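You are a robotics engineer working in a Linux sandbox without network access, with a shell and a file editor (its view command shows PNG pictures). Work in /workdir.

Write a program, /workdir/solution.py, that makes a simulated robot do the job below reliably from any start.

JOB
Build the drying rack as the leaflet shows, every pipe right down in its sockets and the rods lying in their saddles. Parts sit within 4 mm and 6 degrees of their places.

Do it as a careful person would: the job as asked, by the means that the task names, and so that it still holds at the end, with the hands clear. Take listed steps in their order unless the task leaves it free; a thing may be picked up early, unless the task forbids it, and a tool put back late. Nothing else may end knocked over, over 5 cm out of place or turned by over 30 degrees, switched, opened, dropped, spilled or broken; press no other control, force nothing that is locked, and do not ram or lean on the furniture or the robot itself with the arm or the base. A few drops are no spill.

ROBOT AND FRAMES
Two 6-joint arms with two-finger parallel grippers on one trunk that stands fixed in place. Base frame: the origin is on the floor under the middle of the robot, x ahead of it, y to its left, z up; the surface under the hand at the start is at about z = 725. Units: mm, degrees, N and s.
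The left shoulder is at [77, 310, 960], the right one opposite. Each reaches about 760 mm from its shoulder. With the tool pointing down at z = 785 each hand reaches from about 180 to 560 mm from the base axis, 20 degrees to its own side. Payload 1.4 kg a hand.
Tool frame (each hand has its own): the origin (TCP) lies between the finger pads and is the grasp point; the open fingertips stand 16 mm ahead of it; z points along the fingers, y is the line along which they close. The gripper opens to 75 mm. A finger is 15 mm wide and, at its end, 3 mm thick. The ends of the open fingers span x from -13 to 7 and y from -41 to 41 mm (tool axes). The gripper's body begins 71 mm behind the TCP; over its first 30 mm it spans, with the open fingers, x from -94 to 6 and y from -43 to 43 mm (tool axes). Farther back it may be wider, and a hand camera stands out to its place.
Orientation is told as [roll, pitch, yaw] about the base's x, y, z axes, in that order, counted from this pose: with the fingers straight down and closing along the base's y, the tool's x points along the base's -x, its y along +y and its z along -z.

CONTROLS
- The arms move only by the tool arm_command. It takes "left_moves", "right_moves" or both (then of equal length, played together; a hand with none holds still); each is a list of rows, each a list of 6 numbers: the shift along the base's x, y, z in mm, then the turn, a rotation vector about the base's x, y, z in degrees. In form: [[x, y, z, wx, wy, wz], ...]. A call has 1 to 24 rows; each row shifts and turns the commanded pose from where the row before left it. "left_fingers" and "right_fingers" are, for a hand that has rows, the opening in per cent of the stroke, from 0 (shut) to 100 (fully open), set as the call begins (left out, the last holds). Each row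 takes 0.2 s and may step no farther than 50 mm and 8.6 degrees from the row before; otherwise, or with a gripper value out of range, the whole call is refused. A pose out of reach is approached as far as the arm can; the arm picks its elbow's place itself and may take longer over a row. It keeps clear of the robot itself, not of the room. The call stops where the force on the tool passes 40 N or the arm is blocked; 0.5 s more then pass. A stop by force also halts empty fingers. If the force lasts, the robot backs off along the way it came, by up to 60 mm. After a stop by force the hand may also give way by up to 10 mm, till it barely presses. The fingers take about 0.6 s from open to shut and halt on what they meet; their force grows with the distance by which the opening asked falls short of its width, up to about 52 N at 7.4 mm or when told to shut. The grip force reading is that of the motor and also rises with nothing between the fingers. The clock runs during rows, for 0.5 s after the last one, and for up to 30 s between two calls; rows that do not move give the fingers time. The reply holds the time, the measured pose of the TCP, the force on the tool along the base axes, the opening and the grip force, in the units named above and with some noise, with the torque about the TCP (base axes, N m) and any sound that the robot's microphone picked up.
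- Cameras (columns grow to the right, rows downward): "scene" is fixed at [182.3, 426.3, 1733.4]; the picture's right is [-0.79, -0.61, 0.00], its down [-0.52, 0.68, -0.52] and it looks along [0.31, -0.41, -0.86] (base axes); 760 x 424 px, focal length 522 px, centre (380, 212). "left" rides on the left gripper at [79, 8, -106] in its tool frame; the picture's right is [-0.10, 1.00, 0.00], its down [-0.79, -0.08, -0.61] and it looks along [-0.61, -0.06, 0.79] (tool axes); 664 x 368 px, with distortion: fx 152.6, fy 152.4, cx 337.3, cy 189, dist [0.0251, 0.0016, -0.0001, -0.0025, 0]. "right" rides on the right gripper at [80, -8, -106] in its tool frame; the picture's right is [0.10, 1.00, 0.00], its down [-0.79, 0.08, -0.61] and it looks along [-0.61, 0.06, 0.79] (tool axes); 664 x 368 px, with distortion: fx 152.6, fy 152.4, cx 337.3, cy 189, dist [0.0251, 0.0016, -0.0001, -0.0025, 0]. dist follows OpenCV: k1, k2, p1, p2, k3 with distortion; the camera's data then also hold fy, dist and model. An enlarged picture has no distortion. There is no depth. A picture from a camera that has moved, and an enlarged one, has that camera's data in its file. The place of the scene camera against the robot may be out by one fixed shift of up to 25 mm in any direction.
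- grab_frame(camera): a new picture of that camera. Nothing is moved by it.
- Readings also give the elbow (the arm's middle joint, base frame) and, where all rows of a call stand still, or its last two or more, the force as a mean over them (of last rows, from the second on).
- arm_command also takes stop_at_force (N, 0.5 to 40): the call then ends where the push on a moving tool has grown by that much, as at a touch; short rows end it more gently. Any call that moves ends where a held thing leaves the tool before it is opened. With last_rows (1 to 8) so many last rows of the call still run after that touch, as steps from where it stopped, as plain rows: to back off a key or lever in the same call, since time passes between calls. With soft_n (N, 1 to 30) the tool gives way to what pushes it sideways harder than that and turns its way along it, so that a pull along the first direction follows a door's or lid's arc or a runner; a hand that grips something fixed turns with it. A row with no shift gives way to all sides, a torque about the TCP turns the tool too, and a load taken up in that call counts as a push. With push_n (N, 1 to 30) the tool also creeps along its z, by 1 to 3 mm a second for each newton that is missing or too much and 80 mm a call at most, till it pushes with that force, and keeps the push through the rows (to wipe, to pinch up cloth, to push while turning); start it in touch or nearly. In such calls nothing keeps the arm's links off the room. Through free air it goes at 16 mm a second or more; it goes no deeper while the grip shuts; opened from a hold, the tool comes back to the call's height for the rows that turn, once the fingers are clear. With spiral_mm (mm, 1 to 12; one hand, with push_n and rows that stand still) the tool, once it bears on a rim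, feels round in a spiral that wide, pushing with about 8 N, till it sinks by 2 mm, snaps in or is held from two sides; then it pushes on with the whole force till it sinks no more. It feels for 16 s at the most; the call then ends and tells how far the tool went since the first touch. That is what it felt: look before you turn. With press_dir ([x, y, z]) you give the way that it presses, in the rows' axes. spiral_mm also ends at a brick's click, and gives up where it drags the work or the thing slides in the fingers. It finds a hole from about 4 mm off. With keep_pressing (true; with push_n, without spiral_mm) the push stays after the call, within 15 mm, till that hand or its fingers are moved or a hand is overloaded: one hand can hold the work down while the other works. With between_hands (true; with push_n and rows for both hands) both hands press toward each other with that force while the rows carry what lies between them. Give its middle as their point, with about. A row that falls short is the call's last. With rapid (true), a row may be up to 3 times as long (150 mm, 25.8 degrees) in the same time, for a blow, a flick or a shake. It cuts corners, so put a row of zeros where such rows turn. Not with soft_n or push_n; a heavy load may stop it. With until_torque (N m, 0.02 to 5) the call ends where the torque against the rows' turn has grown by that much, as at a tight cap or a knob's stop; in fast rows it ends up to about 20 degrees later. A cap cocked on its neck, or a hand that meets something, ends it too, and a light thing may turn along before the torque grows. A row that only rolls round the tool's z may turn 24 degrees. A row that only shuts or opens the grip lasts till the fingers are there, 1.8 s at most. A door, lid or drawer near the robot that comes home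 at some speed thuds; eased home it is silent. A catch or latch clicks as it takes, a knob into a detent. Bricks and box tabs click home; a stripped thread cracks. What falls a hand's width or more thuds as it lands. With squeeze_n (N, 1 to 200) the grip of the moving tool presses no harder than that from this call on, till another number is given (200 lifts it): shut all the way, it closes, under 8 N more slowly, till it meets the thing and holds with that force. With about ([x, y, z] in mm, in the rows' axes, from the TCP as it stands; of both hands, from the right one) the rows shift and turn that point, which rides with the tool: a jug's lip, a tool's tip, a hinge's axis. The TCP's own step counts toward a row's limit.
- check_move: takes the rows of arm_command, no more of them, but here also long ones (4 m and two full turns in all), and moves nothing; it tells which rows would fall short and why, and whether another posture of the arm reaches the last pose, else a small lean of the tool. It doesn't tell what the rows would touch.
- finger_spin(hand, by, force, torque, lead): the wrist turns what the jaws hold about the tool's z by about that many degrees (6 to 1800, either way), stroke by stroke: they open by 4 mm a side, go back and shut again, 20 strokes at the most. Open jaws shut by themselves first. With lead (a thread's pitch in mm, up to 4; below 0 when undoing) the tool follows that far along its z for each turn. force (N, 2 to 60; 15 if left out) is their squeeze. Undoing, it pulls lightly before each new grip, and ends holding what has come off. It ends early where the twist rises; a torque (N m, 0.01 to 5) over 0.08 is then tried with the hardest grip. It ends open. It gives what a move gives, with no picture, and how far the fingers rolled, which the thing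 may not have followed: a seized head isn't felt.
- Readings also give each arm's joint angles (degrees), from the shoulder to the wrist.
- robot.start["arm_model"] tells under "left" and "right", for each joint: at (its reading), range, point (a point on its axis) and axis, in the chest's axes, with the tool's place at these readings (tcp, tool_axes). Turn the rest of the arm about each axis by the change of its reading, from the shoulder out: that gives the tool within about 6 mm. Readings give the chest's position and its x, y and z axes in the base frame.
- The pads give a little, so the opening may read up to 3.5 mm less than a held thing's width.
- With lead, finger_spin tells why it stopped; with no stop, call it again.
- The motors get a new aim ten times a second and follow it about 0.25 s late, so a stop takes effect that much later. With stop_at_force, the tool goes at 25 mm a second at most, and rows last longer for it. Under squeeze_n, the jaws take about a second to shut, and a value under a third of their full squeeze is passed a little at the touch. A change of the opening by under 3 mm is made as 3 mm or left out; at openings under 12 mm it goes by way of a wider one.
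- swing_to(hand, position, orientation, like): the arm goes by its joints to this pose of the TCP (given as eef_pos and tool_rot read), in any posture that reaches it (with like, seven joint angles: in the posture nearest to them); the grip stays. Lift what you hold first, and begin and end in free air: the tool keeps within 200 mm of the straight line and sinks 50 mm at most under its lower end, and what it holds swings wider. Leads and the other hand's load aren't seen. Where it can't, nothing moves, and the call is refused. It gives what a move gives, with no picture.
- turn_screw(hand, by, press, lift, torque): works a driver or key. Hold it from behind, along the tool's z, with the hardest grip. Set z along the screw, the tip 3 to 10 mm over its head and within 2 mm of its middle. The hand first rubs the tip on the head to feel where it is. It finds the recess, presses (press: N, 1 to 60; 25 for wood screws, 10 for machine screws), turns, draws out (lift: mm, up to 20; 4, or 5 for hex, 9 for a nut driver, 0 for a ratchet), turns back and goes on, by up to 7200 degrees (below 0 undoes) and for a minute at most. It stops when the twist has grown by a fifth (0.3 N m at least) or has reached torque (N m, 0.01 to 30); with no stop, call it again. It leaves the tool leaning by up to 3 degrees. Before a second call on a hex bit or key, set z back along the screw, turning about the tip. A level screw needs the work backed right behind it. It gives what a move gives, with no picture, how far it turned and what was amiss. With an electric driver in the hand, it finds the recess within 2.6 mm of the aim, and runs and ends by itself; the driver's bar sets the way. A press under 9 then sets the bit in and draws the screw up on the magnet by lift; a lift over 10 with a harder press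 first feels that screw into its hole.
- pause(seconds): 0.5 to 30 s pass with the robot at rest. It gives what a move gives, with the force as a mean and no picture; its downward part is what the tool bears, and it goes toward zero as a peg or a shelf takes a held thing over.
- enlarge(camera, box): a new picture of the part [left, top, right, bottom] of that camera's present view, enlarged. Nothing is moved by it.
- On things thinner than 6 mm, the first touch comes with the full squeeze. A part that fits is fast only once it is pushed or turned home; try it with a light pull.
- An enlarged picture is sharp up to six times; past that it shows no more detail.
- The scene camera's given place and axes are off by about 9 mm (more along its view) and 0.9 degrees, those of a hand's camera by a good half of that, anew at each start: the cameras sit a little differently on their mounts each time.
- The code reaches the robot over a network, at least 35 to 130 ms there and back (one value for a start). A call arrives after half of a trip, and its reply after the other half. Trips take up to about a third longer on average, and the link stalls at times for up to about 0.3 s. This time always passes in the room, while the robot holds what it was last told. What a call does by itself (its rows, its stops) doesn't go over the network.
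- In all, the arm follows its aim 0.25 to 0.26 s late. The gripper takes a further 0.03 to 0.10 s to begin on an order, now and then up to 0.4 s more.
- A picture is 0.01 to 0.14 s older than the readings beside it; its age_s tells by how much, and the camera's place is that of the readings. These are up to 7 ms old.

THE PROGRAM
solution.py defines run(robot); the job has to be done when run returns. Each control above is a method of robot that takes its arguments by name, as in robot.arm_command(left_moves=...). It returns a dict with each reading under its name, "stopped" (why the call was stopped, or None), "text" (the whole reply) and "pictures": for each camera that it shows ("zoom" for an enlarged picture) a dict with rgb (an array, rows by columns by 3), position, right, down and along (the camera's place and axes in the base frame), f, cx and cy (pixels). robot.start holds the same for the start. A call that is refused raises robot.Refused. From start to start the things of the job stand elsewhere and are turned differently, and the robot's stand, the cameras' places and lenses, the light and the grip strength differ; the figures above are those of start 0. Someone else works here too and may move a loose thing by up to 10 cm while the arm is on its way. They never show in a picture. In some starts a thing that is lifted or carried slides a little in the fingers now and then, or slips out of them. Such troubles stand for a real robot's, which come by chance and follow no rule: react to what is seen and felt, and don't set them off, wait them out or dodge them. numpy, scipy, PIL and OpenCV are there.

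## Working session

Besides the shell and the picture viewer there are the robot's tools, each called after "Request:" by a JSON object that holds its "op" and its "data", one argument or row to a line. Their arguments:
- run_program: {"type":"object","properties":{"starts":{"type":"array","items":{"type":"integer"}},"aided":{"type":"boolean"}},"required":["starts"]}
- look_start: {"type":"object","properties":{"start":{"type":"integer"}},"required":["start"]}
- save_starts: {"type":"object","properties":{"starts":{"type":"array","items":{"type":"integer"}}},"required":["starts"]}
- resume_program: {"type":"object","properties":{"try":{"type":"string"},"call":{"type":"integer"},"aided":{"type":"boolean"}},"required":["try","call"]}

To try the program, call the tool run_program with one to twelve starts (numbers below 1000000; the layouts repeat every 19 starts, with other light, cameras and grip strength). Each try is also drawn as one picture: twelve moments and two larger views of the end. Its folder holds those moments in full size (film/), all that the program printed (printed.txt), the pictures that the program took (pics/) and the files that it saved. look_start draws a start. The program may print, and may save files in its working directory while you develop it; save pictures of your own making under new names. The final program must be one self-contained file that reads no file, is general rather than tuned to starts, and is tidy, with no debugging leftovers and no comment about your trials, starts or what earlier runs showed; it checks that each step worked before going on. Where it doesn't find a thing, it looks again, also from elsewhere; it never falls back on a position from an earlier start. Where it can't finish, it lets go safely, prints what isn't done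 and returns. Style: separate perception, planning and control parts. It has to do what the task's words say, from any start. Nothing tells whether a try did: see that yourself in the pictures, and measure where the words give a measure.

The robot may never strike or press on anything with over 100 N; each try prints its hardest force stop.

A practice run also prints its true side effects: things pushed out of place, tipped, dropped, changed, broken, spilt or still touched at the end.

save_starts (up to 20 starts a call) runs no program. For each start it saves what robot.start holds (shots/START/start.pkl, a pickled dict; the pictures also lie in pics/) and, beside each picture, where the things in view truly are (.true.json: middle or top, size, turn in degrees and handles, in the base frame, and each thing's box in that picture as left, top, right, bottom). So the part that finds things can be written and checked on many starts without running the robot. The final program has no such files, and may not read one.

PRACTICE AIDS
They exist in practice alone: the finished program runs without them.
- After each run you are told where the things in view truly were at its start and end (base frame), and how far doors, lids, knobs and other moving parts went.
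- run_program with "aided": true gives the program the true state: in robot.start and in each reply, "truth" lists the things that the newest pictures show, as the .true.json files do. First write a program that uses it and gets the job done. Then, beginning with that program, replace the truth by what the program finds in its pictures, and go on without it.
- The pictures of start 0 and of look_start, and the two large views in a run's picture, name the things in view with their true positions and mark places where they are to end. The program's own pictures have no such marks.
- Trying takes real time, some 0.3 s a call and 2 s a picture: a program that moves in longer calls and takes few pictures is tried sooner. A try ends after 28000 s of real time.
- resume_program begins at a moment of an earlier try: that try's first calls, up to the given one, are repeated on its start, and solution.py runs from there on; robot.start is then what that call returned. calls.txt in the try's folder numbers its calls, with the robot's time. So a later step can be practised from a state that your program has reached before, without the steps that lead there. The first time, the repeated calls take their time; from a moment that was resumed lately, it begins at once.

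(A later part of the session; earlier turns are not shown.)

```bash
cd /workdir && cat src/f_world.py src/g_eyes.py
```

```text
# ======================================================================================
# Perception 2: one Kalman filter over the arms' errors, the cameras' mounts and all poses.
# ======================================================================================

def lever_matrix(r):
    """Takes the nudge of a frame to that of a frame fixed to it at the offset r."""
    A = np.eye(6)
    A[:3, 3:] = [[0, r[2], -r[1]], [-r[2], 0, r[0]], [r[1], -r[0], 0]]
    return A


def both(R):
    return np.kron(np.eye(2), R)


class Body:
    """Something whose pose is known, with an uncertainty, in its parent's frame."""

    def __init__(self, world, shape, T, root, parent=None, kind=None):
        self.world, self.shape, self.T, self.parent, self.kind = world, shape, T, parent, kind
        self.cells, self.seen_from, self.holder = world.add(self, root @ root.T), set(), None

    def pose(self):
        return self.parent.pose() @ self.T if self.parent else self.T

    def jacobian(self):
        H = np.zeros((6, len(self.world.cov)))
        if self.parent:
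            above = self.parent.pose()
            H = lever_matrix(above[:3, :3] @ self.T[:3, 3]) @ self.parent.jacobian()
        H[:, self.cells] = both(above[:3, :3]) if self.parent else np.eye(6)
        return H

    def correct(self, x):
        self.T = nudged(self.T, x)


class Hand:
    """The true pose of a tool: the joint readings plus fixed offsets, a fixed shift that leaves the TCP nearly
    right straight ahead of the shoulder, and a rest that changes with the posture."""

    OFFSETS = np.array([0.4, 0.5, 0.4, 2.7, 1.8, 3.0]) * DEG
    REST = spread(1.2, 0.33)

    def __init__(self, world, start, side):
        self.world, self.side, self.kin, self.parent = world, side, Kinematics(start, side), None
        self.offsets, self.shift, self.rest, self.width = np.zeros(6), np.zeros(3), np.zeros(6), STROKE
        self.q = self.kin.solve(read_pose(start, side))
        ahead = self.kin.solve(pose((450, self.kin.points[0, 1], TABLE + 40), TOOL_DOWN))
        root = np.diag(np.r_[self.OFFSETS, 2, 2, 2.5, np.diag(self.REST)])
        root[6:9, :6] = -self.kin.jacobian(ahead)[:3] * self.OFFSETS
        self.cells = world.add(self, root @ root.T)
        self.read_mount = inv(read_pose(start, side)) @ camera_pose(start["pictures"][side])
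        self.camera = Body(world, None, self.read_mount, both(self.read_mount[:3, :3]) @ spread((3.3, 3.3, 9), 0.38), self)
        self.fingers = Body(world, None, np.eye(4), spread(0.1, 0.1), self)

    def pose(self, q=None):
        return nudged(shifted(self.kin.tool((self.q if q is None else q) + self.offsets), self.shift), self.rest)

    def joint_points(self, q=None):
        return self.kin.chain((self.q if q is None else q) + self.offsets)[2] + self.shift

    def joints_for(self, T):
        """The readings at which the tool truly has the pose T."""
        return self.kin.solve(shifted(nudged(T, -self.rest), -self.shift)) - self.offsets

    def joints_for_many(self, T):
        """Roughly the same for an array of poses, and by how many mm the arm could still stretch."""
        q, stretch = self.kin.solve_many(pose(-self.shift) @ T)
        return q - self.offsets, stretch

    def jacobian(self):
        H = np.zeros((6, len(self.world.cov)))
        H[:, self.cells] = np.hstack([self.kin.jacobian(self.q + self.offsets), np.eye(6)[:, :3], np.eye(6)])
        return H

    def correct(self, x):
        self.offsets, self.shift, self.rest = self.offsets + x[:6], self.shift + x[6:9], self.rest + x[9:]

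    def moved_to(self, read):
        q = self.kin.solve(read)
        keep, cells, cov = np.exp(-np.linalg.norm(q - self.q) / 0.8), self.cells[9:], self.world.cov
        self.q, self.rest = q, self.rest * keep
        cov[cells] *= keep
        cov[:, cells] *= keep
        cov[np.ix_(cells, cells)] += (1 - keep ** 2) * self.REST ** 2


class World:
    """All that is known: the hands, the cameras, and the things on the table."""

    def __init__(self, start):
        self.nodes, self.cov, self.things, self.spare, self.holders = [], np.zeros((0, 0)), [], [], []
        self.base = self.block = None
        self.hands = {side: Hand(self, start, side) for side in ("left", "right")}
        self.cameras = {side: hand.camera for side, hand in self.hands.items()}
        self.cameras["scene"] = Body(self, None, camera_pose(start["pictures"]["scene"]), spread(15, 0.8))
        self.right_end, self.back_end = min(-455, start["right_eef_pos"][1] - 60), 0

    def read(self, reply):
        for side, hand in self.hands.items():
            hand.moved_to(read_pose(reply, side))
            hand.width = reply[side + "_width"]

    def new(self, shape, T, root, parent=None, kind=None):
        body = self.spare.pop() if self.spare else Body(self, shape, T, root)
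        body.shape, body.kind, body.seen_from, body.holder = shape, kind, set(), None
        self.put(body, parent, T, root)
        self.things.append(body)
        return body

    def forget(self, body):
        self.things.remove(body)
        self.spare.append(body)

    def loose(self, kind=None):
        """The parts that are neither held nor built in."""
        return [b for b in self.things if b.kind and b.parent is None and kind in (None, b.kind)]

    def held(self, hand):
        return next((b for b in self.things if b.parent is hand), None)

    def lacking(self, views):
        """The kinds of which the kit has more parts than have been seen from so many sides."""
        return [kind for kind, count in KIT.items()
                if sum(b.kind is kind and len(b.seen_from) >= views for b in self.things) < count]

    def doubt(self, body):
        """How body may have moved unseen in its parent's frame: slid in the jaws, rocked in its socket, or been pushed."""
        if isinstance(body.parent, Hand):
            axis = body.T[:3, 2]
            turns = np.array([np.r_[0, 0, 0, EY * 6 * DEG], np.r_[0, 0, 0, axis * (not body.kind.spins) * 6 * DEG]]).T
            slides = np.array([np.r_[axis * 7, 0, 0, 0], np.r_[cross(axis, EY) * 2.5, 0, 0, 0]]).T
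            return np.hstack([slides, about(turns, -body.T[:3, 3])])
        return spread((1.5, 1.5, 2), 1.5) if body.parent else spread((9, 9, 0), (0, 0, 5))

    def fixtures(self):
        """The shapes and poses of what stands still. There is room beside and behind whatever lies on the table."""
        for body in self.things:
            if body.parent is None and len(body.seen_from) > 1:
                corners = apply(body.pose(), body.shape.corners)
                self.right_end = min(self.right_end, corners[:, 1].min() - 58)
                self.back_end = max(self.back_end, corners[:, 0].max() + 25)
        return self.holders + [(b.holder, b.pose()) for b in self.things if b.holder] + [
            (TRUNK, np.eye(4)), (WALL, pose(EY * self.right_end)), (BACK, pose(EX * max(self.back_end, 560)))]

    def overlapped(self, kind, T):
        """Whether a part at T would lie inside something that is known."""
        P = apply(T, kind.balls[:, :3])
        return any((b.shape.distance(apply(inv(b.pose()), P)) < 0.4 * kind.balls[:, 3]).any() for b in self.things)

    def add(self, node, cov):
        n = len(self.cov)
        self.cov = np.pad(self.cov, (0, len(cov)))
        self.cov[n:, n:] = cov
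        self.nodes.append(node)
        return np.arange(n, len(self.cov))

    @staticmethod
    def relative(frame, body):
        """The pose of body in frame (None is the room), and the Jacobian of its nudges."""
        if frame is None:
            return body.pose(), body.jacobian()
        F, B = frame.pose(), body.pose()
        return inv(F) @ B, both(F[:3, :3].T) @ (body.jacobian() - lever_matrix(B[:3, 3] - F[:3, 3]) @ frame.jacobian())

    def prior(self, frame, body):
        T, H = self.relative(frame, body)
        return T, H @ self.cov @ H.T

    def observe(self, frame, body, T, info, pull=0):
        """Takes in that body was found at T in frame, with this information matrix and left-over gradient."""
        x = np.zeros(len(self.cov))
        for _ in range(3):
            guess, H = self.relative(frame, body)
            PH = self.cov @ H.T
            gain = PH @ np.linalg.inv(np.eye(6) + info @ H @ PH)
            step = gain @ (info @ (difference(T, guess) + H @ x) + pull) - x
            for node in self.nodes:
                node.correct(step[node.cells])
            x += step
        self.cov = self.cov - gain @ info @ PH.T
        self.cov = (self.cov + self.cov.T) / 2

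    def attach(self, body, parent):
        """From now on body moves with parent."""
        T, H = self.relative(parent, body)
        rows = H @ self.cov
        rows[:, body.cells] = rows @ H.T
        self.cov[body.cells], self.cov[:, body.cells] = rows, rows.T
        body.T, body.parent = T, parent

    def loosen(self, body, root):
        self.cov[np.ix_(body.cells, body.cells)] += root @ root.T

    def put(self, body, parent, T, root):
        """Forgets what was known of body and sets it at T in parent."""
        self.cov[body.cells], self.cov[:, body.cells] = 0, 0
        body.T, body.parent = T, parent
        self.loosen(body, root)

    def take_hold(self, hand, part):
        """The jaws have shut on a part and squared it up between them."""
        T = inv(hand.pose()) @ part.pose()
        point = T[:3, 3] - T[:3, 2] * (T[:3, 3] @ T[:3, 2])
        axis = unit(T[:3, 2] * (1, 0, 1))
        R = rot(turn_between(T[:3, 2], axis))
        T = pose(point * (1, 0, 1) + R @ (T[:3, 3] - point), R @ T[:3, :3])
        turns = [np.r_[0, 0, 0, EY * 2 * DEG], np.r_[0, 0, 0, cross(EY, axis) * 0.4 * DEG]]
        turns += [np.r_[0, 0, 0, axis * 3 * DEG]] * (not part.kind.spins)
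        self.put(part, hand, T, np.hstack([spread((1.2, 0.25, 1.2), 0), about(np.array(turns).T, point - T[:3, 3])]))
        part.holder = None


# ======================================================================================
# Perception 3: taking pictures and locating known things in them.
# ======================================================================================

class Eyes:
    def __init__(self, robot, world):
        self.robot, self.world, self.lenses = robot, world, robot.start["pictures"]

    def pixels(self, name, points):
        """Where points of the room lie in a camera's plain picture."""
        lens, V = self.lenses[name], apply(inv(self.world.cameras[name].pose()), points)
        xy = V[:, :2] / np.maximum(V[:, 2:], 0.3 * np.linalg.norm(V, axis=1, keepdims=True))
        k1, k2 = lens.get("dist", (0, 0))[:2]
        r2 = (xy * xy).sum(1, keepdims=True)
        return lens["f"] * xy * (1 + k1 * r2 + k2 * r2 * r2) + (lens["cx"], lens["cy"])

    def take(self, name, points, margin=8.0):
        """An enlarged picture that holds these points."""
        size = np.array(self.lenses[name]["rgb"].shape[1::-1])
        uv = np.clip(self.pixels(name, points), 0, size)
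        half = size * np.clip(((np.ptp(uv, axis=0) + 2 * margin) / size).max(), 1 / 6, 1 if name == "scene" else 0.75) / 2
        middle = np.clip((uv.min(0) + uv.max(0)) / 2, half, size - half)
        box = [int(round(v)) for v in np.r_[middle - half, middle + half]]
        picture = Picture(self.robot.enlarge(camera=name, box=box)["pictures"]["zoom"])
        picture.name = name
        if name in self.world.hands:
            hand = self.world.hands[name]
            hand.moved_to(picture.read @ inv(hand.read_mount))
        return picture

    def blockers(self, name, skip):
        """What may hide things from a camera, in its frame."""
        back = inv(self.world.cameras[name].pose())
        found = [(body.shape, back @ body.pose(), 1.2) for body in self.world.things if body not in skip]
        for side, hand in self.world.hands.items():
            own = side == name
            if hand.fingers not in skip:
                found.append((gripper_shape(hand.width, not own), back @ hand.pose(), 1.2 if own else 5))
            if not own:
                found.append((arm_shape(hand.joint_points()), back, 10))
        return found

    def fit(self, picture, body, doubt=None):
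        """Fits one body, starting from what is known of it; doubt adds to that uncertainty, in its parent's axes."""
        camera = self.world.cameras[picture.name]
        guess, cov = self.world.prior(camera, body)
        far = np.linalg.norm(guess[:3, 3])
        deep = np.r_[unit(guess[:3, 3]) * 0.003 * far, 0, 0, 0]
        noise = spread(0.12 + 0.00015 * far, 0.12) ** 2 + np.outer(deep, deep)
        if doubt is not None:
            doubt = both((guess @ inv(body.T))[:3, :3]) @ doubt
            cov = cov + doubt @ doubt.T
        fit = Fit(picture, body.shape, guess, root_of(cov + noise), self.blockers(picture.name, [body])).solve()
        soften = np.linalg.inv(np.eye(6) + fit.info @ noise)
        fit.info, fit.pull = soften @ fit.info, soften @ fit.pull
        return fit

    def accept(self, fit, body):
        camera = self.world.cameras[fit.picture.name]
        self.world.observe(camera, body, fit.T, fit.info, fit.pull)
        body.seen_from.add((fit.picture.name, *np.rint(fit.picture.read[:3, 3] / 60)))

    def locate(self, picture, body, least=0.36):
        """Updates what is known of a body. True if it was seen, False if it is missing, None if it is hidden."""
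        fit = self.fit(picture, body)
        if fit.count >= 25 and not (fit.good(0.6) and fit.weakest > 0.45 and fit.z @ fit.z < 16):
            doubt = self.world.doubt(body)
            moved = self.fit(picture, body, doubt)
            if moved.good(least) and moved.count > 0.7 * fit.count and (
                    moved.score + moved.weakest + 0.004 * (fit.z @ fit.z - moved.z @ moved.z) > fit.score + fit.weakest + 0.12):
                self.world.loosen(body, doubt)
                fit = moved
        if fit.good(least):
            self.accept(fit, body)
            return True
        return False if fit.share > 0.6 or fit.count > 120 else None

    def look(self, name, bodies, points=None):
        """Locates the bodies in one new picture of them, or of the points; tells for each what locate does."""
        if points is None:
            points = np.vstack([apply(body.pose(), body.shape.corners) for body in bodies])
        picture = self.take(name, points)
        return [self.locate(picture, body) for body in bodies]

    def shown(self, name, points):
        """The share of these points that a camera would see past the arms."""
        camera, lens = self.world.cameras[name].pose(), self.lenses[name]
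        uv = self.pixels(name, points)
        clear = (uv > 0).all(1) & (uv < lens["rgb"].shape[1::-1]).all(1)
        for shape, T, margin in self.blockers(name, self.world.things):
            clear &= ~shape.hides(inv(T)[:3, 3], apply(inv(camera @ T), points), margin)
        return clear.mean()

    def see_fingers(self, side):
        """Finds how a hand's camera sits, from the outline of its fingers."""
        fingers = self.world.hands[side].fingers
        fingers.shape = finger_outline(fingers.parent.width)
        fit = self.fit(self.take(side, apply(fingers.pose(), fingers.shape.corners)), fingers)
        if fit.good(0.5):
            self.accept(fit, fingers)
        return fit.good(0.5)


# ======================================================================================
# Perception 4: searching pictures for things whose places are not known.
# ======================================================================================

class Finder:
    def __init__(self, eyes):
        self.eyes, self.world = eyes, eyes.world

    def scan(self, name, points, kinds=(), thorough=False):
        """Checks all that is known in a new picture of the points, and searches it for the base and for these kinds."""
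        world, picture = self.world, self.eyes.take(name, points)
        if world.base is None or self.eyes.locate(picture, world.base) is False:
            self.find_base(picture)
        if world.base is None:
            return
        if world.block and self.eyes.locate(picture, world.block) is False:
            world.forget(world.block)
            world.block = None
        self.review(picture, world.loose())
        if world.block is None and (LONG in kinds or SHORT in kinds):
            self.find_block(picture)
        self.find_parts(picture, [k for k in kinds if thorough or k not in (LONG, SHORT)], thorough)

    def review(self, picture, parts):
        """Locates these parts anew; forgets and returns those that should be plain to see and are not."""
        gone = [part for part in parts if self.eyes.locate(picture, part, 0.33) is False]
        for part in gone:
            self.world.forget(part)
        return gone

    def trials(self, picture, shape, rest, count, area, kind=None, level=TABLE, slack=1.0):
        """Fits of a shape where it best matches a picture, in one rest; each with its prior pose and spread."""
        world, camera = self.world, self.world.cameras[picture.name].pose()
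        sweep, found = Sweep(picture, camera, level + rest.T[2, 3], 6 if kind else 8), []
        root = spread((7, 7, slack), (slack, slack, 3 * (rest.period > 0))) if kind else spread((12, 12, 0), (0, 0, 3))
        for T in sweep.poses(shape, rest.T, rest.period, area, count):
            if not (kind and world.overlapped(kind, T)):
                body = world.new(shape, T, root)
                found.append((self.eyes.fit(picture, body), T, root))
                world.forget(body)
        return found

    def best_trial(self, picture, shape, period):
        trials = self.trials(picture, shape, Rest(np.eye(4), period), 3, WORK_AREA)
        return max([t for t in trials if t[0].good(0.55) and t[0].share > 0.45], key=lambda t: t[0].score, default=None)

    def find_base(self, picture):
        world, base = self.world, self.world.base
        things, world.things = world.things, [b for b in world.things if not base or base not in (b, b.parent)]
        found, world.things = self.best_trial(picture, BASE, np.pi), things
        if found:
            fit, T, root = found
            if base is None:
                base = world.base = world.new(BASE, T, root)
            if T[:3, 0] @ base.T[:3, 0] < 0:
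                T = T @ pose(R=rot(EZ * np.pi))
            world.put(base, None, T, root)
            self.eyes.locate(picture, base)

    def find_block(self, picture):
        """Searches for the block with its pipes, and takes each pipe to be on its peg until a picture denies it."""
        world, found = self.world, self.best_trial(picture, FULL_BLOCK, 2 * np.pi)
        if found:
            fit, T, root = found
            block = world.new(BLOCK, T, root)
            self.eyes.accept(fit, block)
            pipes = [world.new(kind.shape, peg, spread((0.7, 0.7, 0.5), (0.7, 0.7, 0)), block, kind)
                     for kind, peg in PEGS if not world.overlapped(kind, block.T @ peg)]
            for pipe in pipes:
                world.attach(pipe, None)
            gone = self.review(picture, pipes)
            if len(gone) < 2:
                world.block = block
            else:
                for body in {block, *pipes} - {*gone}:
                    world.forget(body)

    def find_parts(self, picture, kinds, thorough):
        """Searches a picture for more parts of these kinds: as laid out, or if thorough in any rest."""
        world, trials = self.world, []
        board = apply(world.base.pose(), BASE.corners)[:, :2]
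        for kind in kinds:
            searches = [(kind.rests[0], TABLE, 1.0, WORK_AREA)]
            if thorough:
                searches += [(rest, TABLE, 5.0, WORK_AREA) for rest in kind.rests[1:]]
                searches += [(rest, TABLE + BOARD, 5.0, (board.min(0), board.max(0))) for rest in kind.rests[-2:]]
            for rest, level, slack, area in searches:
                count = 4 + len([b for b in world.things if b.kind is kind])
                trials += [(*t, kind, rest) for t in self.trials(picture, kind.shape, rest, count, area, kind, level, slack)]
        camera = world.cameras[picture.name].pose()
        for fit, T, root, kind, rest in sorted(trials, key=lambda t: -t[0].score - t[0].weakest):
            if fit.good(0.4) and fit.share > 0.6 and fit.coloured_like(kind) and not world.overlapped(kind, camera @ fit.T):
                part = world.new(kind.shape, T, root, None, kind)
                part.holder = rest.holder
                self.eyes.accept(fit, part)
```

```bash
cd /workdir && cat src/i_plan.py src/j_control.py
```

```text
# ======================================================================================
# Planning: grips, views and ways that the arms reach and that keep clear of everything.
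# ======================================================================================

def placed_balls(T, balls):
    """The balls as they lie for each of the poses T."""
    P = balls[:, :3] @ np.swapaxes(T[..., :3, :3], -1, -2) + T[..., None, :3, 3]
    return np.concatenate([P, np.broadcast_to(balls[:, 3:], P.shape[:-1] + (2,))], -1)


def slid(T, directions, distances):
    """For each of the poses T, that pose shifted along its direction by each of the distances."""
    out = np.repeat(T[:, None], len(distances), 1)
    out[..., :3, 3] += np.reshape(directions, (-1, 1, 3)) * np.array(distances)[:, None]
    return out


def way_out(T):
    """The most upward direction in which open jaws at T can leave what is between them."""
    return unit(EZ - T[..., :3, 1] * T[..., 2:3, 1] - 0.05 * T[..., :3, 2])


def open_width(kind):
    return 2 * kind.radius + 14


class Room:
    """The obstacles for one hand as they are now, without some things."""

    def __init__(self, world, side, skip=(), floor=TABLE, other_arm=True):
        self.hand, self.floor = world.hands[side], floor
        other = world.hands["left" if side == "right" else "right"]
        solids = [(b.shape, b.pose()) for b in world.things if b not in skip and b.parent is not self.hand]
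        solids += [(gripper_shape(STROKE, True), other.pose()), (arm_shape(other.joint_points()), np.eye(4))] * other_arm
        self.solids = [(shape, inv(T)) for shape, T in solids + world.fixtures()]

    def plus(self, shape, T):
        room = copy.copy(self)
        room.solids = self.solids + [(shape, inv(T))]
        return room

    def crowding(self, balls):
        """For each ball: 0 if it has the room it wants, 1 if it touches something, more if it goes in."""
        flat = balls.reshape(-1, 5)
        centres, reach, gap = flat[:, :3], flat[:, 3] + flat[:, 4], flat[:, 2] - self.floor
        columns = np.ascontiguousarray(centres.T)
        for shape, back in self.solids:
            corners = apply(inv(back), shape.corners)
            near = np.flatnonzero(columns[2] - reach < corners[:, 2].max())
            for k in (0, 1):
                near = near[(columns[k, near] + reach[near] > corners[:, k].min())
                            & (columns[k, near] - reach[near] < corners[:, k].max())]
            if len(near):
                gap[near] = np.minimum(gap[near], shape.distance(apply(back, centres[near])))
        return np.maximum((reach - gap) / flat[:, 4], 0).reshape(balls.shape[:-1])

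    def along(self, path, in_hand):
        """The worst crowding of the arm, and of the balls in its tool frame, at these joint readings."""
        balls = []
        for q in path:
            joints = self.hand.joint_points(q)
            links = np.vstack([np.linspace(joints[2], joints[3], 6)[2:], joints[4]])
            balls += [placed_balls(self.hand.pose(q), in_hand), np.c_[links, np.tile((40, 20), (5, 1))]]
        return float(self.crowding(np.vstack(balls)).max())


def strain(hand, T):
    """A cost for each of the tool poses T that grows toward the arm's limits, and is infinite beyond them."""
    q, stretch = hand.joints_for_many(T)
    free = np.minimum(q - hand.kin.limits[:, 0], hand.kin.limits[:, 1] - q) / DEG - (0, 0, 20, 0, 10, 0)
    cost = (np.clip(1 - free / (20, 15, 35, 15, 40, 25), 0, None) ** 2).sum(-1) * 3
    return np.where((free.min(-1) > 3) & (stretch > 1), cost, np.inf)


@functools.cache
def grips_of(kind):
    """Poses of the tool in the part's frame at which nothing but the pads touches the part, and their costs."""
    rows = list(itertools.product(kind.spots, range(0, 360, 10), [0] if kind.spins else range(0, 360, 10), (1, 8)))
    grips = np.array([pose((0, 0, spot), rot(EZ * spin * DEG) @ rot(EY * tilt * DEG)) @ pose((3, 0, -depth))
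                      for spot, tilt, spin, depth in rows])
    spot, _, _, depth = np.array(rows).T
    costs = 0.06 * depth + (np.maximum(20 - (kind.half - spot), 0) / 8 if kind in (LONG, SHORT) else spot / 30)
    balls = gripper_balls(2 * kind.radius, "left")
    fine = np.array([(kind.shape.distance(P[:, :3]) - balls[:, 3] > np.where(balls[:, 2] > -60, -0.2, 8)).all()
                     for P in placed_balls(grips, balls)])
    return grips[fine], costs[fine]


class Station:
    """The ways in which one hand can hold a part at one pose, with a cost for each grip (or the given one) and twin."""

    def __init__(self, room, kind, T, grip=None, way=way_out):
        self.bare, self.room, self.kind, self.way = room, room.plus(kind.shape, T), kind, way
        grips, self.grip_costs = grips_of(kind) if grip is None else (grip[None], np.zeros(1))
        self.tools = T @ kind.twins[None] @ grips[:, None]
        lean = np.arccos(np.clip(-self.tools[..., 2, 2], -1, 1))
        self.costs = strain(room.hand, self.tools) + (lean / (50 * DEG)) ** 2 + 2 * self.tools[..., 2, 1] ** 2
        self.checked = np.isinf(self.costs)

    def check(self, grips, twins):
        """Adds the cost of crowding on the way in and out, and on the way up with the part."""
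        T, hand = self.tools[grips, twins], self.room.hand
        ways, lifted = slid(T, self.way(T), (0, 12, 28, 50)), slid(T, EZ, (15, 35))
        crowding = np.where(np.isinf(strain(hand, ways[:, -1]) + strain(hand, lifted[:, -1])), np.inf, 0)
        wide, shut = [gripper_balls(width, hand.side) for width in (open_width(self.kind), 2 * self.kind.radius)]
        for room, poses, balls in ((self.room, ways[:, :1], wide), (self.room, ways[:, 1:], wide), (self.bare, lifted, shut)):
            left = crowding < 0.85
            if left.any():
                crowding[left] = np.maximum(crowding[left], room.crowding(placed_balls(poses[left], balls)).max((1, 2)))
        self.costs[grips, twins] += np.where(crowding < 0.85, 5 * crowding ** 2, np.inf)
        self.checked[grips, twins] = True


def best_grip(stations, limit=np.inf):
    """The cheapest grip that serves at all stations: its cost and the tool's pose at each; or None."""
    own = stations[0].grip_costs
    while True:
        least = np.array([s.costs.min(1) for s in stations])
        total = own + least.sum(0)
        grip = total.argmin()
        if total[grip] >= limit:
            return None
        twins = [s.costs[grip].argmin() for s in stations]
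        if all(s.checked[grip, twin] for s, twin in zip(stations, twins)):
            return total[grip], [s.tools[grip, twin] for s, twin in zip(stations, twins)]
        for k, s in enumerate(stations):
            if not s.checked[grip, twins[k]]:
                others = own + np.delete(least, k, 0).sum(0)
                totals = np.where(s.checked, np.inf, s.costs + others[:, None]).ravel()
                batch = np.argsort(totals)[:80]
                s.check(*np.unravel_index(batch[np.isfinite(totals[batch])], s.costs.shape))


def views(room, point, distance, before=()):
    """Clear tool poses from which the hand's camera sees a point, best first; unlike the view directions before."""
    hand, sight = room.hand, np.array([-np.sin(14 * DEG), 0, np.cos(14 * DEG)])
    turns = np.array([rot(EZ * azimuth * DEG) @ rot(-EY * lean * DEG) @ TOOL_DOWN @ rot(EZ * roll * DEG)
                      for azimuth in range(-120, 121, 20) for lean in (0, 15, 30, 45, 60) for roll in (-40, 0, 40)])
    T = np.tile(np.eye(4), (len(turns), 1, 1))
    T[:, :3, :3], T[:, :3, 3] = turns, point - turns @ (sight * distance + hand.camera.T[:3, 3])
    costs = strain(hand, T) + (1 + turns[:, 2, 2]) * 2 + 0.3 * np.abs(hand.joints_for_many(T)[0] - hand.q).sum(1)
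    for direction in before:
        costs += 4 * np.exp(-((turns @ sight - direction) ** 2).sum(1) / 0.2)
    costs[room.crowding(placed_balls(T, gripper_balls(STROKE, hand.side) + (0, 0, 0, 0, 25))).max(1) > 0] = np.inf
    return [T[i] for i in np.argsort(costs) if np.isfinite(costs[i])]


def raised(hand, T, rise):
    """Joint readings for T raised that much, and drawn toward the shoulder if need be; or None."""
    inward = unit((hand.kin.points[0] - T[:3, 3]) * (1, 1, 0))
    for share in (0, 0.3, 0.6, 1.0):
        up = shifted(T, (EZ + inward * share) * rise)
        if np.isfinite(strain(hand, up)):
            return hand.joints_for(up)
    return None


def between(corners, hand, step):
    """Joint readings through the corners, about step mm of the tool's way apart."""
    path = []
    for a, b in zip(corners, corners[1:]):
        move = hand.kin.jacobian((a + b) / 2) @ (b - a)
        length = max(np.linalg.norm(move[:3]), 200 * np.linalg.norm(move[3:]), 150 * np.abs(b - a).max())
        path += list(np.linspace(a, b, int(length / step) + 2)[1:])
    return path


def find_way(room, goal, balls):
    """Corners of a clear way in joint space from where the hand is to the tool pose goal; or None."""
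    hand = room.hand
    start, ends = hand.pose(), [hand.q, hand.joints_for(goal)]
    wide = balls * (1, 1, 1, 1, 0) + (0, 0, 0, 0, 22)
    allowed = max(0.25, *[room.along([q], balls) + 0.1 for q in ends])
    low, best = max(start[2, 3], goal[2, 3]), (0.9, None)
    for top in (None, low, low + 30, low + 60, low + 100, low + 150, low + 200):
        tops = [] if top is None else [raised(hand, T, top - T[2, 3]) for T in (start, goal)]
        if any(q is None for q in tops):
            continue
        middle = tops or ends
        across = room.along(middle[:1] + between(middle, hand, 15), wide)
        upright = [q for pair in zip(ends, tops) for q in between(pair, hand, 15)]
        if across < best[0] and (not tops or room.along(upright, balls) <= allowed):
            best = across, ends[:1] + tops + ends[1:]
            if across < 0.1:
                break
    return best[1]


def rest_pose(world, side, focus):
    """A clear pose for an idle hand: drawn in, far from the base, and out of the scene camera's sight of focus."""
    hand, room, eye = world.hands[side], Room(world, side, floor=TABLE + 200), world.cameras["scene"].pose()[:3, 3]
    outward, balls, options = 1 if side == "left" else -1, gripper_balls(STROKE, side), []
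    for turn, reach, lean in itertools.product(range(0, 61, 10), (230, 290), (0, 15)):
        R = rot(EZ * outward * turn * DEG)
        T = pose(hand.kin.points[0] * (1, 1, 0) + R @ (reach, 0, 1030), R @ rot(-EY * lean * DEG) @ TOOL_DOWN)
        q = hand.joints_for(T)
        hidden = arm_shape(hand.joint_points(q)).hides(eye, focus, 20)
        hidden |= gripper_shape(STROKE, True).hides(apply(inv(T), eye), apply(inv(T), focus), 20)
        options.append((strain(hand, T) + 30 * room.along([q], balls + (0, 0, 0, 0, 15)) + 3 * hidden.mean() - turn / 40, T))
    return min(options, key=lambda option: option[0])[1]


class Joint:
    """A held part and the place where it is to go: their geometry as now known."""

    def __init__(self, world, part, place):
        self.base, self.hand, self.part, self.place = world.base, part.parent, part, place
        self.carriers = [c.part for c in place.carriers if c]

    def mouths(self):
        """Where the sockets or saddles are, in the room."""
        frames = [c.part.pose() @ inv(c.home) if c else self.base.pose() for c in self.place.carriers]
        return np.array([apply(T, mouth) for T, mouth in zip(frames, self.place.mouths)])

    def seat(self):
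        """The pose that the part is to have, given where its carriers are."""
        base, mouths = self.base.pose(), self.mouths()
        drawn = apply(base, self.place.mouths)
        R = rot(turn_between(drawn[1] - drawn[0], mouths[1] - mouths[0])) if len(mouths) > 1 else np.eye(3)
        return pose(mouths.mean(0), R) @ pose(-drawn.mean(0)) @ base @ self.place.home

    def tool(self, height):
        """The tool's pose with the part's feet at that height over the mouths."""
        return shifted(self.seat() @ inv(self.part.T), EZ * (height + self.place.depth))

    def gaps(self):
        """From each mouth to the foot that is to enter it."""
        return apply(self.part.pose() @ inv(self.place.home), self.place.mouths - EZ * self.place.depth) - self.mouths()

    def surroundings(self):
        around = np.array(list(itertools.product((-35, 35), (-35, 35), (-25, 25))))
        return np.vstack([*(self.mouths()[:, None] + around), apply(self.part.pose(), self.part.shape.corners)])

    def hover(self, height, aside):
        """The tool's pose from which the shoulder joint alone lowers the part into its mouths, the weights of
        a miss from there, and that joint's turn per mm down."""
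        hand, mouths = self.hand, self.mouths()
        entry = shifted(self.tool(-0.5), self.base.pose()[:3, :2] @ aside)
        q = hand.joints_for(entry)
        shoulder = hand.kin.jacobian(q + hand.offsets)[:, 1]
        levers = [lever_matrix(m - entry[:3, 3]) for m in mouths]
        rise = np.mean(levers, 0)[2]
        rate = -1 / (rise @ shoulder)
        landed = np.eye(6) + np.outer(shoulder, rise) * rate
        rows = [lever[:2] @ landed / (0.55 * len(mouths) ** 0.5) for lever in levers]
        rows += [landed[3:5] / (1.2 * DEG), [(levers[0] - levers[-1])[2] @ landed / 1.5, rise / (0.5 * height)]]
        q[1] -= rate * (height + 0.5)
        return hand.pose(q), np.vstack(rows), rate


# ======================================================================================
# Control: moves one arm by joint targets, making up for the joints' friction and softness.
# ======================================================================================

class Stopped(Exception):
    """The robot cut a move short."""


class Arm:
    STIFFNESS = np.array([80, 80, 80, 10, 10, 10]) * 1000.0    # N mm per radian
    GRAIN = np.array([0.1, 0.14, 0.25, 0.04, 0.03, 0.06]) * DEG  # scatter of a joint's smallest steps
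    KICK = np.array([[0.3, 2.2, 1.4, 1.05, 0.8, 0.9]] * 2) * DEG  # the least pulse that moves a joint
    KICK_GAIN = np.array([0.5, 0.3, 0.8, 0.7, 1.3, 0.8])

    def __init__(self, robot, hand):
        self.robot, self.hand, self.side, self.kin = robot, hand, hand.side, hand.kin
        self.command = read_pose(robot.start, self.side)
        self.aim = self.kin.solve(self.command)
        # how far a joint's aim must lead it to move it down or up, against friction
        self.lead = np.array([[-0.3, -1.5, -1.2, -0.9, -0.5, -0.7], [0.35, 1.1, 0.8, 1.0, 0.6, 0.8]]) * DEG
        self.kick = self.KICK.copy()
        self.reply = robot.start

    def take(self, reply):
        self.reply = reply
        self.hand.world.read(reply)

    def send(self, aims, opening=None, **options):
        """Plays joint aims, one a row; steps that are too long are split."""
        rows, ends = [], []
        for aim in aims:
            step = difference(self.kin.tool(aim), self.kin.tool(self.aim))
            n = int(max(np.linalg.norm(step[:3]) / 44, np.linalg.norm(step[3:]) / (7.8 * DEG))) + 1
            for q in np.linspace(self.aim, aim, n + 1)[1:]:
                T = self.kin.tool(q)
                step = difference(T, self.command)
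                rows.append([float(v) for v in np.r_[step[:3], step[3:] / DEG]])
                self.command, self.aim = T, q
        if opening is not None:
            options[self.side + "_fingers"] = float(np.clip(100 * opening / STROKE, 0, 100))
        for i in range(0, len(rows), 24):
            self.take(self.robot.arm_command(**{self.side + "_moves": rows[i:i + 24]}, **options))
            if self.reply["stopped"]:
                self.aim = self.hand.q.copy()
                self.command = self.kin.tool(self.aim)
                raise Stopped(self.reply["stopped"])

    def led(self, q, change, least=0.03 * DEG):
        """The aim that takes each joint to q, where it has that change to go."""
        return q + np.where(np.abs(change) < least, self.lead.mean(0), np.where(change > 0, self.lead[1], self.lead[0]))

    def follow(self, path, hold=1, **options):
        """Goes through joint readings, one a row."""
        steps = np.diff([self.hand.q] + list(path), axis=0)
        aims = [self.led(q, step) for q, step in zip(path, steps)]
        self.send(aims + aims[-1:] * hold, **options)

    def travel(self, corners, speed=170.0, **options):
        """Goes through corners in joint space, easing off and on."""
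        fine = np.array([corners[0]] + between(corners, self.hand, 2.0))
        rows = int(len(fine) * 2.0 / (speed * 0.2) * 1.25) + 2
        t = np.linspace(0, 1, rows + 1)[1:]
        t = t - 0.6 * np.sin(2 * np.pi * t) / (2 * np.pi)
        self.follow(list(fine[np.rint(t * (len(fine) - 1)).astype(int)]), hold=2, **options)

    def line(self, T, speed=100.0, start=None):
        """Joint readings along the straight way to the tool pose T."""
        start = self.hand.pose() if start is None else start
        d = difference(T, start)
        n = int(max(np.linalg.norm(d[:3]), np.linalg.norm(d[3:]) * 250) / (speed * 0.2)) + 1
        return [self.hand.joints_for(blend(start, T, (i + 1) / n)) for i in range(n)]

    def trim(self, T, weights, tries=12):
        """Brings the tool so close to T that its nudge from there, times weights, is shorter than 1.

        Joints stick and then jump, so each try moves only those that are worth it, by a short pulse.
        """
        for _ in range(tries):
            miss = weights @ difference(T, self.hand.pose())
            if np.linalg.norm(miss) < 1:
                return True
            self.pulse(self.cheapest_step(weights @ self.kin.jacobian(self.hand.q + self.hand.offsets), miss))
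        return np.linalg.norm(weights @ difference(T, self.hand.pose())) < 1

    def cheapest_step(self, J, miss):
        """The joint step that is expected to leave the least of the miss, given how coarsely each joint steps."""
        effect, best = (J * J).sum(0), (np.inf, None)
        for used in itertools.product((0, 1), repeat=6):
            A = J * used
            step = np.linalg.solve(A.T @ A + np.diag(0.06 * effect + 1e-6), A.T @ miss)
            left = ((miss - A @ step) ** 2).sum() + effect @ (0.06 * step ** 2 + used * self.GRAIN ** 2)
            if any(used) and left < best[0]:
                best = left, step
        return best[1]

    def pulse(self, step):
        """Moves joints by small steps: the aim leaps past their friction and falls back to where they are to rest."""
        before, up = self.hand.q.copy(), (step > 0).astype(int)
        rest = before + step + self.lead.mean(0)
        size = np.minimum(self.kick[up, range(6)] + np.abs(step) * self.KICK_GAIN, 2.5 * self.kick[up, range(6)])
        leap = rest + np.sign(step) * size
        early = np.r_[leap[0], rest[1:]]
        self.send([early] * (2 if step[0] else 1) + [leap, rest, rest])
        short = np.sign(step) * (before + step - self.hand.q)
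        self.kick[up, range(6)] += np.clip(0.35 * short, -0.07 * DEG, 0.07 * DEG) * (1 + self.KICK_GAIN)
        self.kick = np.clip(self.kick, 0.75 * self.KICK, 1.4 * self.KICK)

    def dip(self, angle):
        """Lowers or raises the tool by the shoulder joint alone, which makes its way exactly known."""
        aims = np.tile(self.aim, (5, 1))
        aims[:, 1] = self.hand.q[1] + self.lead[int(angle > 0), 1] + angle * np.array([0.3, 0.65, 1, 1, 1])
        self.send(list(aims))

    def grip(self, opening, rows=4, **options):
        self.send([self.aim] * rows, opening, **options)

    def pushing(self, q, force, point):
        """The aim with which the arm, at the readings q, presses with a force through a point of the room."""
        J = self.kin.jacobian(q + self.hand.offsets)
        torque = J.T @ np.r_[force, cross(point - self.hand.pose(q)[:3, 3], force)]
        return q + self.lead.mean(0) + torque / self.STIFFNESS
```

```bash
cd /workdir && cat src/k_job.py tmp/dev.py
```

```text
# ======================================================================================
# Skills: looking round, picking up and fitting parts, each with its checks.
# ======================================================================================

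class Failed(Exception):
    """A step did not work out."""


def square(point, half):
    return np.array(point) + [(x, y, 0) for x in (-half, half) for y in (-half, half)]


class Worker:
    HOVER = 5.5
    # Aims for one try after another at a mouth, as shares of its play.
    ASIDES = [(0, 0), (0, 0), (1, 0), (-1, 0), (0, 1), (0, -1), (0, 0)]
    SPOTS = [np.array([x, y, TABLE]) for y in (110, -110, 330, -330, 530, -530) for x in (370, 580)]

    def __init__(self, robot):
        self.world = World(robot.start)
        self.eyes = Eyes(robot, self.world)
        self.finder = Finder(self.eyes)
        self.arms = {side: Arm(robot, hand) for side, hand in self.world.hands.items()}
        self.parked, self.calibrated = set(), set()

    def other(self, arm):
        return self.arms["left" if arm.side == "right" else "right"]

    def go(self, arm, T, alone=True, **options):
        """Travels to a tool pose by a clear way; if alone, the other arm makes room first."""
        if alone:
            self.park(self.other(arm))
        self.parked.discard(arm)
        balls, part = gripper_balls(options.get("opening", arm.hand.width), arm.side), self.world.held(arm.hand)
        if part:
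            balls = np.vstack([balls, placed_balls(part.T, part.kind.balls)])
        corners = find_way(Room(self.world, arm.side), T, balls)
        if corners is None:
            raise Failed("no clear way")
        arm.travel(corners, **options)
        if np.linalg.norm(arm.hand.pose()[:3, 3] - T[:3, 3]) > 25:
            raise Failed("the arm fell short")

    def park(self, arm):
        if arm not in self.parked:
            middle = self.world.base.pose()[:3, 3] if self.world.base else (470, 30, TABLE)
            focus = np.vstack([square(middle + EZ * z, half) for z in (0, 150) for half in (40, 120)])
            self.go(arm, rest_pose(self.world, arm.side, focus), alone=False)
            self.parked.add(arm)

    def go_to_view(self, arm, point, distance, before, opening=STROKE):
        """Takes a hand's camera to where it sees a point, from another side than those in the list before."""
        self.park(self.other(arm))
        for T in views(Room(self.world, arm.side, floor=TABLE + 140), point, distance, before)[:4]:
            try:
                self.go(arm, T, opening=opening)
            except Failed:
                continue
            before.append(unit(point - arm.hand.camera.pose()[:3, 3]))
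            return True
        return False

    def free_arm(self, point):
        """The empty-handed arm that is nearest to a point, ready for use."""
        arms = [arm for arm in self.arms.values() if not self.world.held(arm.hand)]
        arm = min(arms, key=lambda a: abs(a.kin.points[0, 1] - point[1]))
        self.calibrate(arm)
        return arm

    def calibrate(self, arm):
        """Learns how a hand and its camera truly stand, from its fingers and from the base."""
        seen, before = 0, []
        for opening in (STROKE, 35, 50, STROKE, 35):
            if arm not in self.calibrated and self.go_to_view(arm, self.world.base.pose()[:3, 3], 390, before, opening):
                fingers = self.eyes.see_fingers(arm.side)
                base, = self.eyes.look(arm.side, [self.world.base])
                if base is False:
                    self.finder.scan(arm.side, square(self.world.base.pose()[:3, 3], 250))
                seen += bool(fingers and base)
                if seen == 2:
                    self.calibrated.add(arm)
        if arm not in self.calibrated:
            raise Failed(f"the {arm.side} hand's camera could not be calibrated")

    def find_base(self):
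        middle = np.array([470, 30, TABLE])
        self.finder.scan("scene", square(middle, 300))
        if self.world.base is None:
            for arm in self.arms.values():
                self.park(arm)
            self.finder.scan("scene", square(middle, 300))
        for spot in self.SPOTS[:8]:
            arm = self.arms["left" if spot[1] > 0 else "right"]
            if self.world.base is None and self.go_to_view(arm, spot, 430, []):
                self.eyes.see_fingers(arm.side)
                self.finder.scan(arm.side, square(spot, 250))
        if self.world.base is None:
            raise Failed("the base was not found")

    def survey(self, near=None):
        """Looks round until every part has been seen from two sides. near is where one went missing."""
        world, thorough = self.world, near is not None
        spots = sorted(self.SPOTS + [near], key=lambda p: np.linalg.norm((p - near)[:2])) if thorough else list(self.SPOTS)
        for spot in spots[:1] if thorough else [(470, y, TABLE) for y in (0, 400, -400)]:
            if world.lacking(1):
                self.finder.scan("scene", square(spot, 260), world.lacking(1), thorough)
        tried = {}
        while world.lacking(2):
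            unsure = [b for b in world.loose() if len(b.seen_from) < 2 and len(tried.setdefault(b, [])) < 2]
            if not unsure and not spots or len(tried) > 40:
                break
            point, before = (unsure[0].pose()[:3, 3], tried[unsure[0]]) if unsure else (spots.pop(0), [])
            arm = self.free_arm(point)
            if self.go_to_view(arm, point, 400, before):
                self.finder.scan(arm.side, square(point, 190), world.lacking(2), thorough)
            else:
                before.append(EZ)
        for body in world.loose():
            if not body.seen_from or len(body.seen_from) < 2 and body.kind not in world.lacking(2):
                world.forget(body)

    def see_part(self, arm, part):
        """Locates a loose part and its neighbours from close by; fails if one of them has gone."""
        picture, centre = self.eyes.take(arm.side, apply(part.pose(), part.shape.corners), 20), part.pose()[:3, 3]
        if not self.eyes.locate(picture, part):
            self.world.forget(part)
            raise Lost(part.kind, centre)

    def pick(self, arm, part, T):
        hand, grip = arm.hand, inv(part.pose()) @ T
        self.go(arm, shifted(T, way_out(T) * 50), opening=open_width(part.kind))
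        for distance, speed in ((22, 50), (0, 40)):
            self.see_part(arm, part)
            T = part.pose() @ grip
            arm.follow(arm.line(shifted(T, way_out(T) * distance), speed), hold=2)
        self.grasp(arm, part, T)
        arm.follow(arm.line(shifted(hand.pose(), EZ * 35), 40), hold=2)
        self.check_hold(arm)
        self.eyes.look(arm.side, [part])

    def grasp(self, arm, part, T):
        """Centres the open jaws on a part and shuts them."""
        arm.trim(T, np.diag(1 / np.array([3, 1.0, 3, 2 * DEG, 3 * DEG, 2 * DEG])) @ both(T[:3, :3].T), 5)
        arm.grip(0, rows=6)
        if part.holder:
            self.world.holders.append((part.holder, part.pose()))
        self.world.take_hold(arm.hand, part)
        self.check_hold(arm)

    def check_hold(self, arm):
        """Fails if the jaws' opening shows that they do not hold the part that they should."""
        part = self.world.held(arm.hand)
        if part and not -4.5 < arm.hand.width - 2 * part.kind.radius < 2:
            self.world.forget(part)
            raise Lost(part.kind, part.pose()[:3, 3])

    def watch(self, arm, joint, scene=False):
        """Locates the base, the carriers and the held part in a picture of where they meet."""
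        self.check_hold(arm)
        bodies, points = [self.world.base] + joint.carriers + [joint.part], joint.surroundings()
        seen = self.eyes.look(arm.side, bodies, points)
        if scene and self.eyes.shown("scene", np.vstack([points, *[joint.mouths()] * 8])) > 0.4:
            seen = [a or b or a for a, b in zip(seen, self.eyes.look("scene", bodies, points))]
        if not all(seen[1:] if joint.carriers else seen):
            raise Failed("a joint could not be seen")

    def insert(self, arm, place):
        """Sets the held part into its place and presses it home."""
        world, part = self.world, self.world.held(arm.hand)
        joint = Joint(world, part, place)
        found = best_grip([Station(Room(world, arm.side), part.kind, world.base.pose() @ place.T, inv(part.T))])
        if found is None:
            raise Failed("the place cannot be reached with this grip")
        place.home = inv(world.base.pose()) @ found[1][0] @ part.T
        self.go(arm, joint.tool(25))
        for aside in np.array(self.ASIDES) * place.play:
            for body in joint.carriers + [part]:
                world.loosen(body, world.doubt(body) * 0.25)
            self.watch(arm, joint, scene=True)
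            arm.follow(arm.line(joint.hover(self.HOVER, aside)[0], 30), hold=2)
            for look in range(3):
                self.watch(arm, joint)
                T, weights, rate = joint.hover(self.HOVER, aside)
                miss = np.linalg.norm(weights @ difference(T, arm.hand.pose()))
                if arm.trim(T, weights, 8) and miss < 4:
                    break
            if self.lower(arm, joint, rate):
                return joint
            arm.follow(arm.line(joint.tool(22), 30), hold=2)
        raise Failed("the part did not go in")

    def lower(self, arm, joint, rate):
        """Lowers a hovering part step by step and presses on it; tells whether it went all the way."""
        depth = joint.place.depth
        arm.dip(rate * (joint.gaps()[:, 2].mean() + 7.5))
        if joint.gaps()[:, 2].max() > -3:
            return False
        arm.follow(arm.line(joint.tool(-13), 25), hold=2)
        if joint.gaps()[:, 2].max() > -8:
            return False
        arm.follow(arm.line(joint.tool(-depth - 1), 25), hold=1)
        for force in (6, 10, 1):
            arm.send([arm.pushing(arm.hand.q, -EZ * force, joint.mouths().mean(0))] * 3)
        self.check_hold(arm)
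        return joint.gaps()[:, 2].max() < 6 - depth

    def let_go(self, arm, way=way_out):
        """Opens the jaws and backs them off the part."""
        part = self.world.held(arm.hand)
        arm.grip(open_width(part.kind))
        self.world.attach(part, None)
        T = arm.hand.pose()
        arm.follow(arm.line(shifted(T, way(T) * 50), 50), hold=2)


class Lost(Failed):
    """A part is not where it should be."""

    def __init__(self, kind, point):
        super().__init__(f"a {kind.name} went missing")
        self.point = np.array([point[0], point[1], TABLE])


# ======================================================================================
# The job: the leaflet's steps in their order.
# ======================================================================================

class Job:
    MISHAPS = 25

    def __init__(self, robot):
        self.worker, self.steps = Worker(robot), rack_steps()
        self.world, self.eyes, self.arms = self.worker.world, self.worker.eyes, self.worker.arms

    def open_places(self):
        """The places of the present step that are still empty, the farthest from the robot first."""
        for step in self.steps:
            places = [place for place in step if place.part is None]
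            if places:
                return sorted(places, key=lambda place: -(self.world.base.pose() @ place.T)[0, 3])
        return []

    def choose(self, place):
        """The arm, the part and the grip with which a place is best filled."""
        world, best = self.world, (np.inf,)
        for part, arm in itertools.product(world.loose(place.kind), self.arms.values()):
            room = Room(world, arm.side, [part], other_arm=False)
            start = Station(room, part.kind, part.pose())
            if np.isfinite(start.costs).any():
                found = best_grip([start, Station(room, part.kind, world.base.pose() @ place.T)], best[0])
                if found:
                    best = found[0], arm, part, found[1][0]
        if len(best) == 1:
            raise Failed(f"no {place.kind.name} can be brought to its place")
        return best[1:]

    def fill(self, place):
        worker, world = self.worker, self.world
        arm = next((arm for arm in self.arms.values() if world.held(arm.hand)), None)
        if arm is None:
            arm, part, T = self.choose(place)
            grip = inv(part.pose()) @ T
            worker.calibrate(arm)
            worker.pick(arm, part, part.pose() @ grip)
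        joint = worker.insert(arm, place)
        seat = inv(world.base.pose()) @ joint.seat()
        worker.let_go(arm)
        world.put(joint.part, world.base, seat, spread((0.8, 0.8, 2), 0.8))
        place.part = joint.part
        self.verify(arm, place)

    def verify(self, arm, place):
        part = place.part
        bodies = [self.world.base] + [c.part for c in place.carriers if c] + [part]
        points = apply(part.pose(), part.shape.corners)
        self.eyes.look(arm.side, bodies, points)
        if self.eyes.shown("scene", points) > 0.4:
            self.eyes.look("scene", bodies, points)

    def recover(self, trouble):
        """Backs the hands off and finds out how things stand."""
        lost = trouble.point if isinstance(trouble, Lost) else None
        for arm in self.arms.values():
            if arm not in self.worker.parked:
                try:
                    self.worker.check_hold(arm)
                except Lost as loss:
                    lost = loss.point
                if not self.world.held(arm.hand):
                    arm.grip(max(arm.hand.width + 6, 40))
                T = arm.hand.pose()
                arm.follow(arm.line(shifted(T, EZ * 40), 40), hold=2)
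        if lost is not None:
            self.worker.survey(lost)

    def run(self):
        worker = self.worker
        worker.find_base()
        worker.survey()
        trouble = None
        for _ in range(self.MISHAPS):
            try:
                if trouble:
                    self.recover(trouble)
                while self.open_places():
                    self.fill(self.open_places()[0])
                break
            except (Failed, Stopped) as error:
                trouble = error
                print("trouble:", error)
        for arm in self.arms.values():
            worker.park(arm)


def run(robot):
    Job(robot).run()


# ---------------- development wrappers ----------------
import pickle, time as _time, traceback as _tb, builtins as _bi
np.set_printoptions(precision=1,suppress=True,linewidth=250)
U6=np.r_[1,1,1,DEG,DEG,DEG]
_LOG=open('log.txt','w');_W=[None];_PICS=[];_N=[0];_CALL=[0,0.]
def log(*a): _bi.print(f'[{_CALL[0]} {_CALL[1]:.0f}s]',*a,file=_LOG,flush=True)
def print(*a): log('PRINT',*a);_bi.print(f'[{_CALL[0]}]',*a)
def _name(w,b): return b.kind.name+'#%d'%w.nodes.index(b) if b.kind else 'base' if b is w.base else 'fingers' if isinstance(b.parent,Hand) else 'block' if b is w.block else 'trial'
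def _flush():
    while _PICS:
        p=_PICS.pop(); cv2.imwrite(f'v{p.n:03d}.jpg',p.im[...,::-1],[cv2.IMWRITE_JPEG_QUALITY,80])
def _wrap(cls,name,before=None,after=None):
    f=getattr(cls,name)
    def g(self,*a,**k):
        if before: before(self,*a,**k)
        r=f(self,*a,**k)
        if after: after(r,self,*a,**k)
        return r
    setattr(cls,name,g)
def _taken(p,self,*a,**k): _flush();_N[0]+=1;p.n=_N[0];p.im=p.rgb.copy();_PICS.append(p)
_wrap(Eyes,'take',None,_taken)
def _fitted(f,self,picture,body,doubt=None):
    nm=_name(self.world,body)
    if nm=='trial' or f.count==0: return
    C=self.world.cameras[picture.name].pose(); d=both(C[:3,:3])@difference(f.T,f.guess)/U6
    log(f'   v{picture.n} {picture.name[0]} f{picture.f:.0f} {nm}{"?" if doubt is not None else ""} s{f.score:.2f} w{f.weakest:.2f} n{f.count} sh{f.share:.2f} z{np.linalg.norm(f.z):.1f} d{d}')
    if doubt is None:
        for u in picture.project(f.samples(f.guess,spacing=12)[0]+f.guess[:3,3]): cv2.circle(picture.im,(int(u[0]*8),int(u[1]*8)),5,(255,255,0),-1,cv2.LINE_AA,3)
_wrap(Eyes,'fit',None,_fitted)
def _acc(self,f,body):
    for u in f.picture.project(f.samples(f.T,spacing=7)[0]+f.T[:3,3]): cv2.circle(f.picture.im,(int(u[0]*8),int(u[1]*8)),5,(255,0,255),-1,cv2.LINE_AA,3)
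    if not body.seen_from: log(f'   v{f.picture.n} NEW',_name(self.world,body),f's{f.score:.2f} w{f.weakest:.2f}',(self.world.cameras[f.picture.name].pose()@f.T)[:3,3])
_wrap(Eyes,'accept',_acc)
_wrap(World,'forget',lambda w,b:log('   FORGET',_name(w,b),b.pose()[:3,3]) if b.kind or b.seen_from else None)
_wrap(Worker,'survey',lambda s,*a:log('SURVEY',a),lambda r,s,*a:log('SURVEYED',[(_name(s.world,b),len(b.seen_from),*b.pose()[:3,3].round().astype(int).tolist()) for b in s.world.things],'ends',s.world.right_end,s.world.back_end))
_lean=lambda T:round(np.degrees(np.arccos(-T[2,2])))
_wrap(Worker,'pick',lambda s,arm,part,T:log('PICK',arm.side,_name(s.world,part),part.pose()[:3,3],'lean',_lean(T),'grip',(inv(T)@part.pose())[:3,3]),lambda r,s,arm,part,T:log('  picked w',arm.hand.width,part.T[:3,3]))
_wrap(Worker,'insert',lambda s,arm,place:log('INSERT',arm.side,place.kind.name,place.T[:3,3],(s.world.base.pose()@place.T)[:3,3]))
_wrap(Worker,'lower',lambda s,arm,j,rate:log('  LOWER lean',_lean(arm.hand.pose()),j.gaps().ravel(),j.part.T[:3,3]),lambda r,s,arm,j,rate:log('  ->',r,j.gaps().ravel(),arm.reply[arm.side+'_force']))
_wrap(Arm,'trim',lambda s,T,W,*a:setattr(s,'_m',(np.linalg.norm(W@difference(T,s.hand.pose())),_CALL[0])),lambda r,s,T,W,*a:log(f'  trim {s._m[0]:.1f} -> {np.linalg.norm(W@difference(T,s.hand.pose())):.1f} in',_CALL[0]-s._m[1]))
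_wrap(Arm,'dip',None,lambda r,s,a:log('  dipped',s.hand.pose()[:3,3],s.reply[s.side+'_force']))
_wrap(Job,'verify',None,lambda r,s,arm,place:log('  VERIFY',r,difference(place.part.T,place.home)/U6 if place.part else None))
_wrap(Job,'recover',lambda s,t:log('RECOVER',repr(t),''.join(_tb.format_tb(t.__traceback__)[-4:]).replace('\n',' ')[-500:]))
class _Robot:
    def __init__(self,r): self._r=r;self.start=r.start;self.Refused=r.Refused
    def __getattr__(self,n):
        def f(**k):
            r=getattr(self._r,n)(**k);_CALL[0]+=1;_CALL[1]=r.get('time_s',_CALL[1])
            if r.get('stopped'): log('STOPPED',r['text'][:400].replace('\n',' '))
            elif 'sound' in r['text'] or 'hear' in r['text']: log('SOUND',[l for l in r['text'].split('\n') if 'sound' in l or 'hear' in l])
            return r
        return f
_run=run
def run(robot):
    try: _run(_Robot(robot))
    except Exception:
        log(_tb.format_exc());_bi.print(_tb.format_exc()[-400:])
    finally:
        _flush();log('END cpu',round(_time.process_time()))
```

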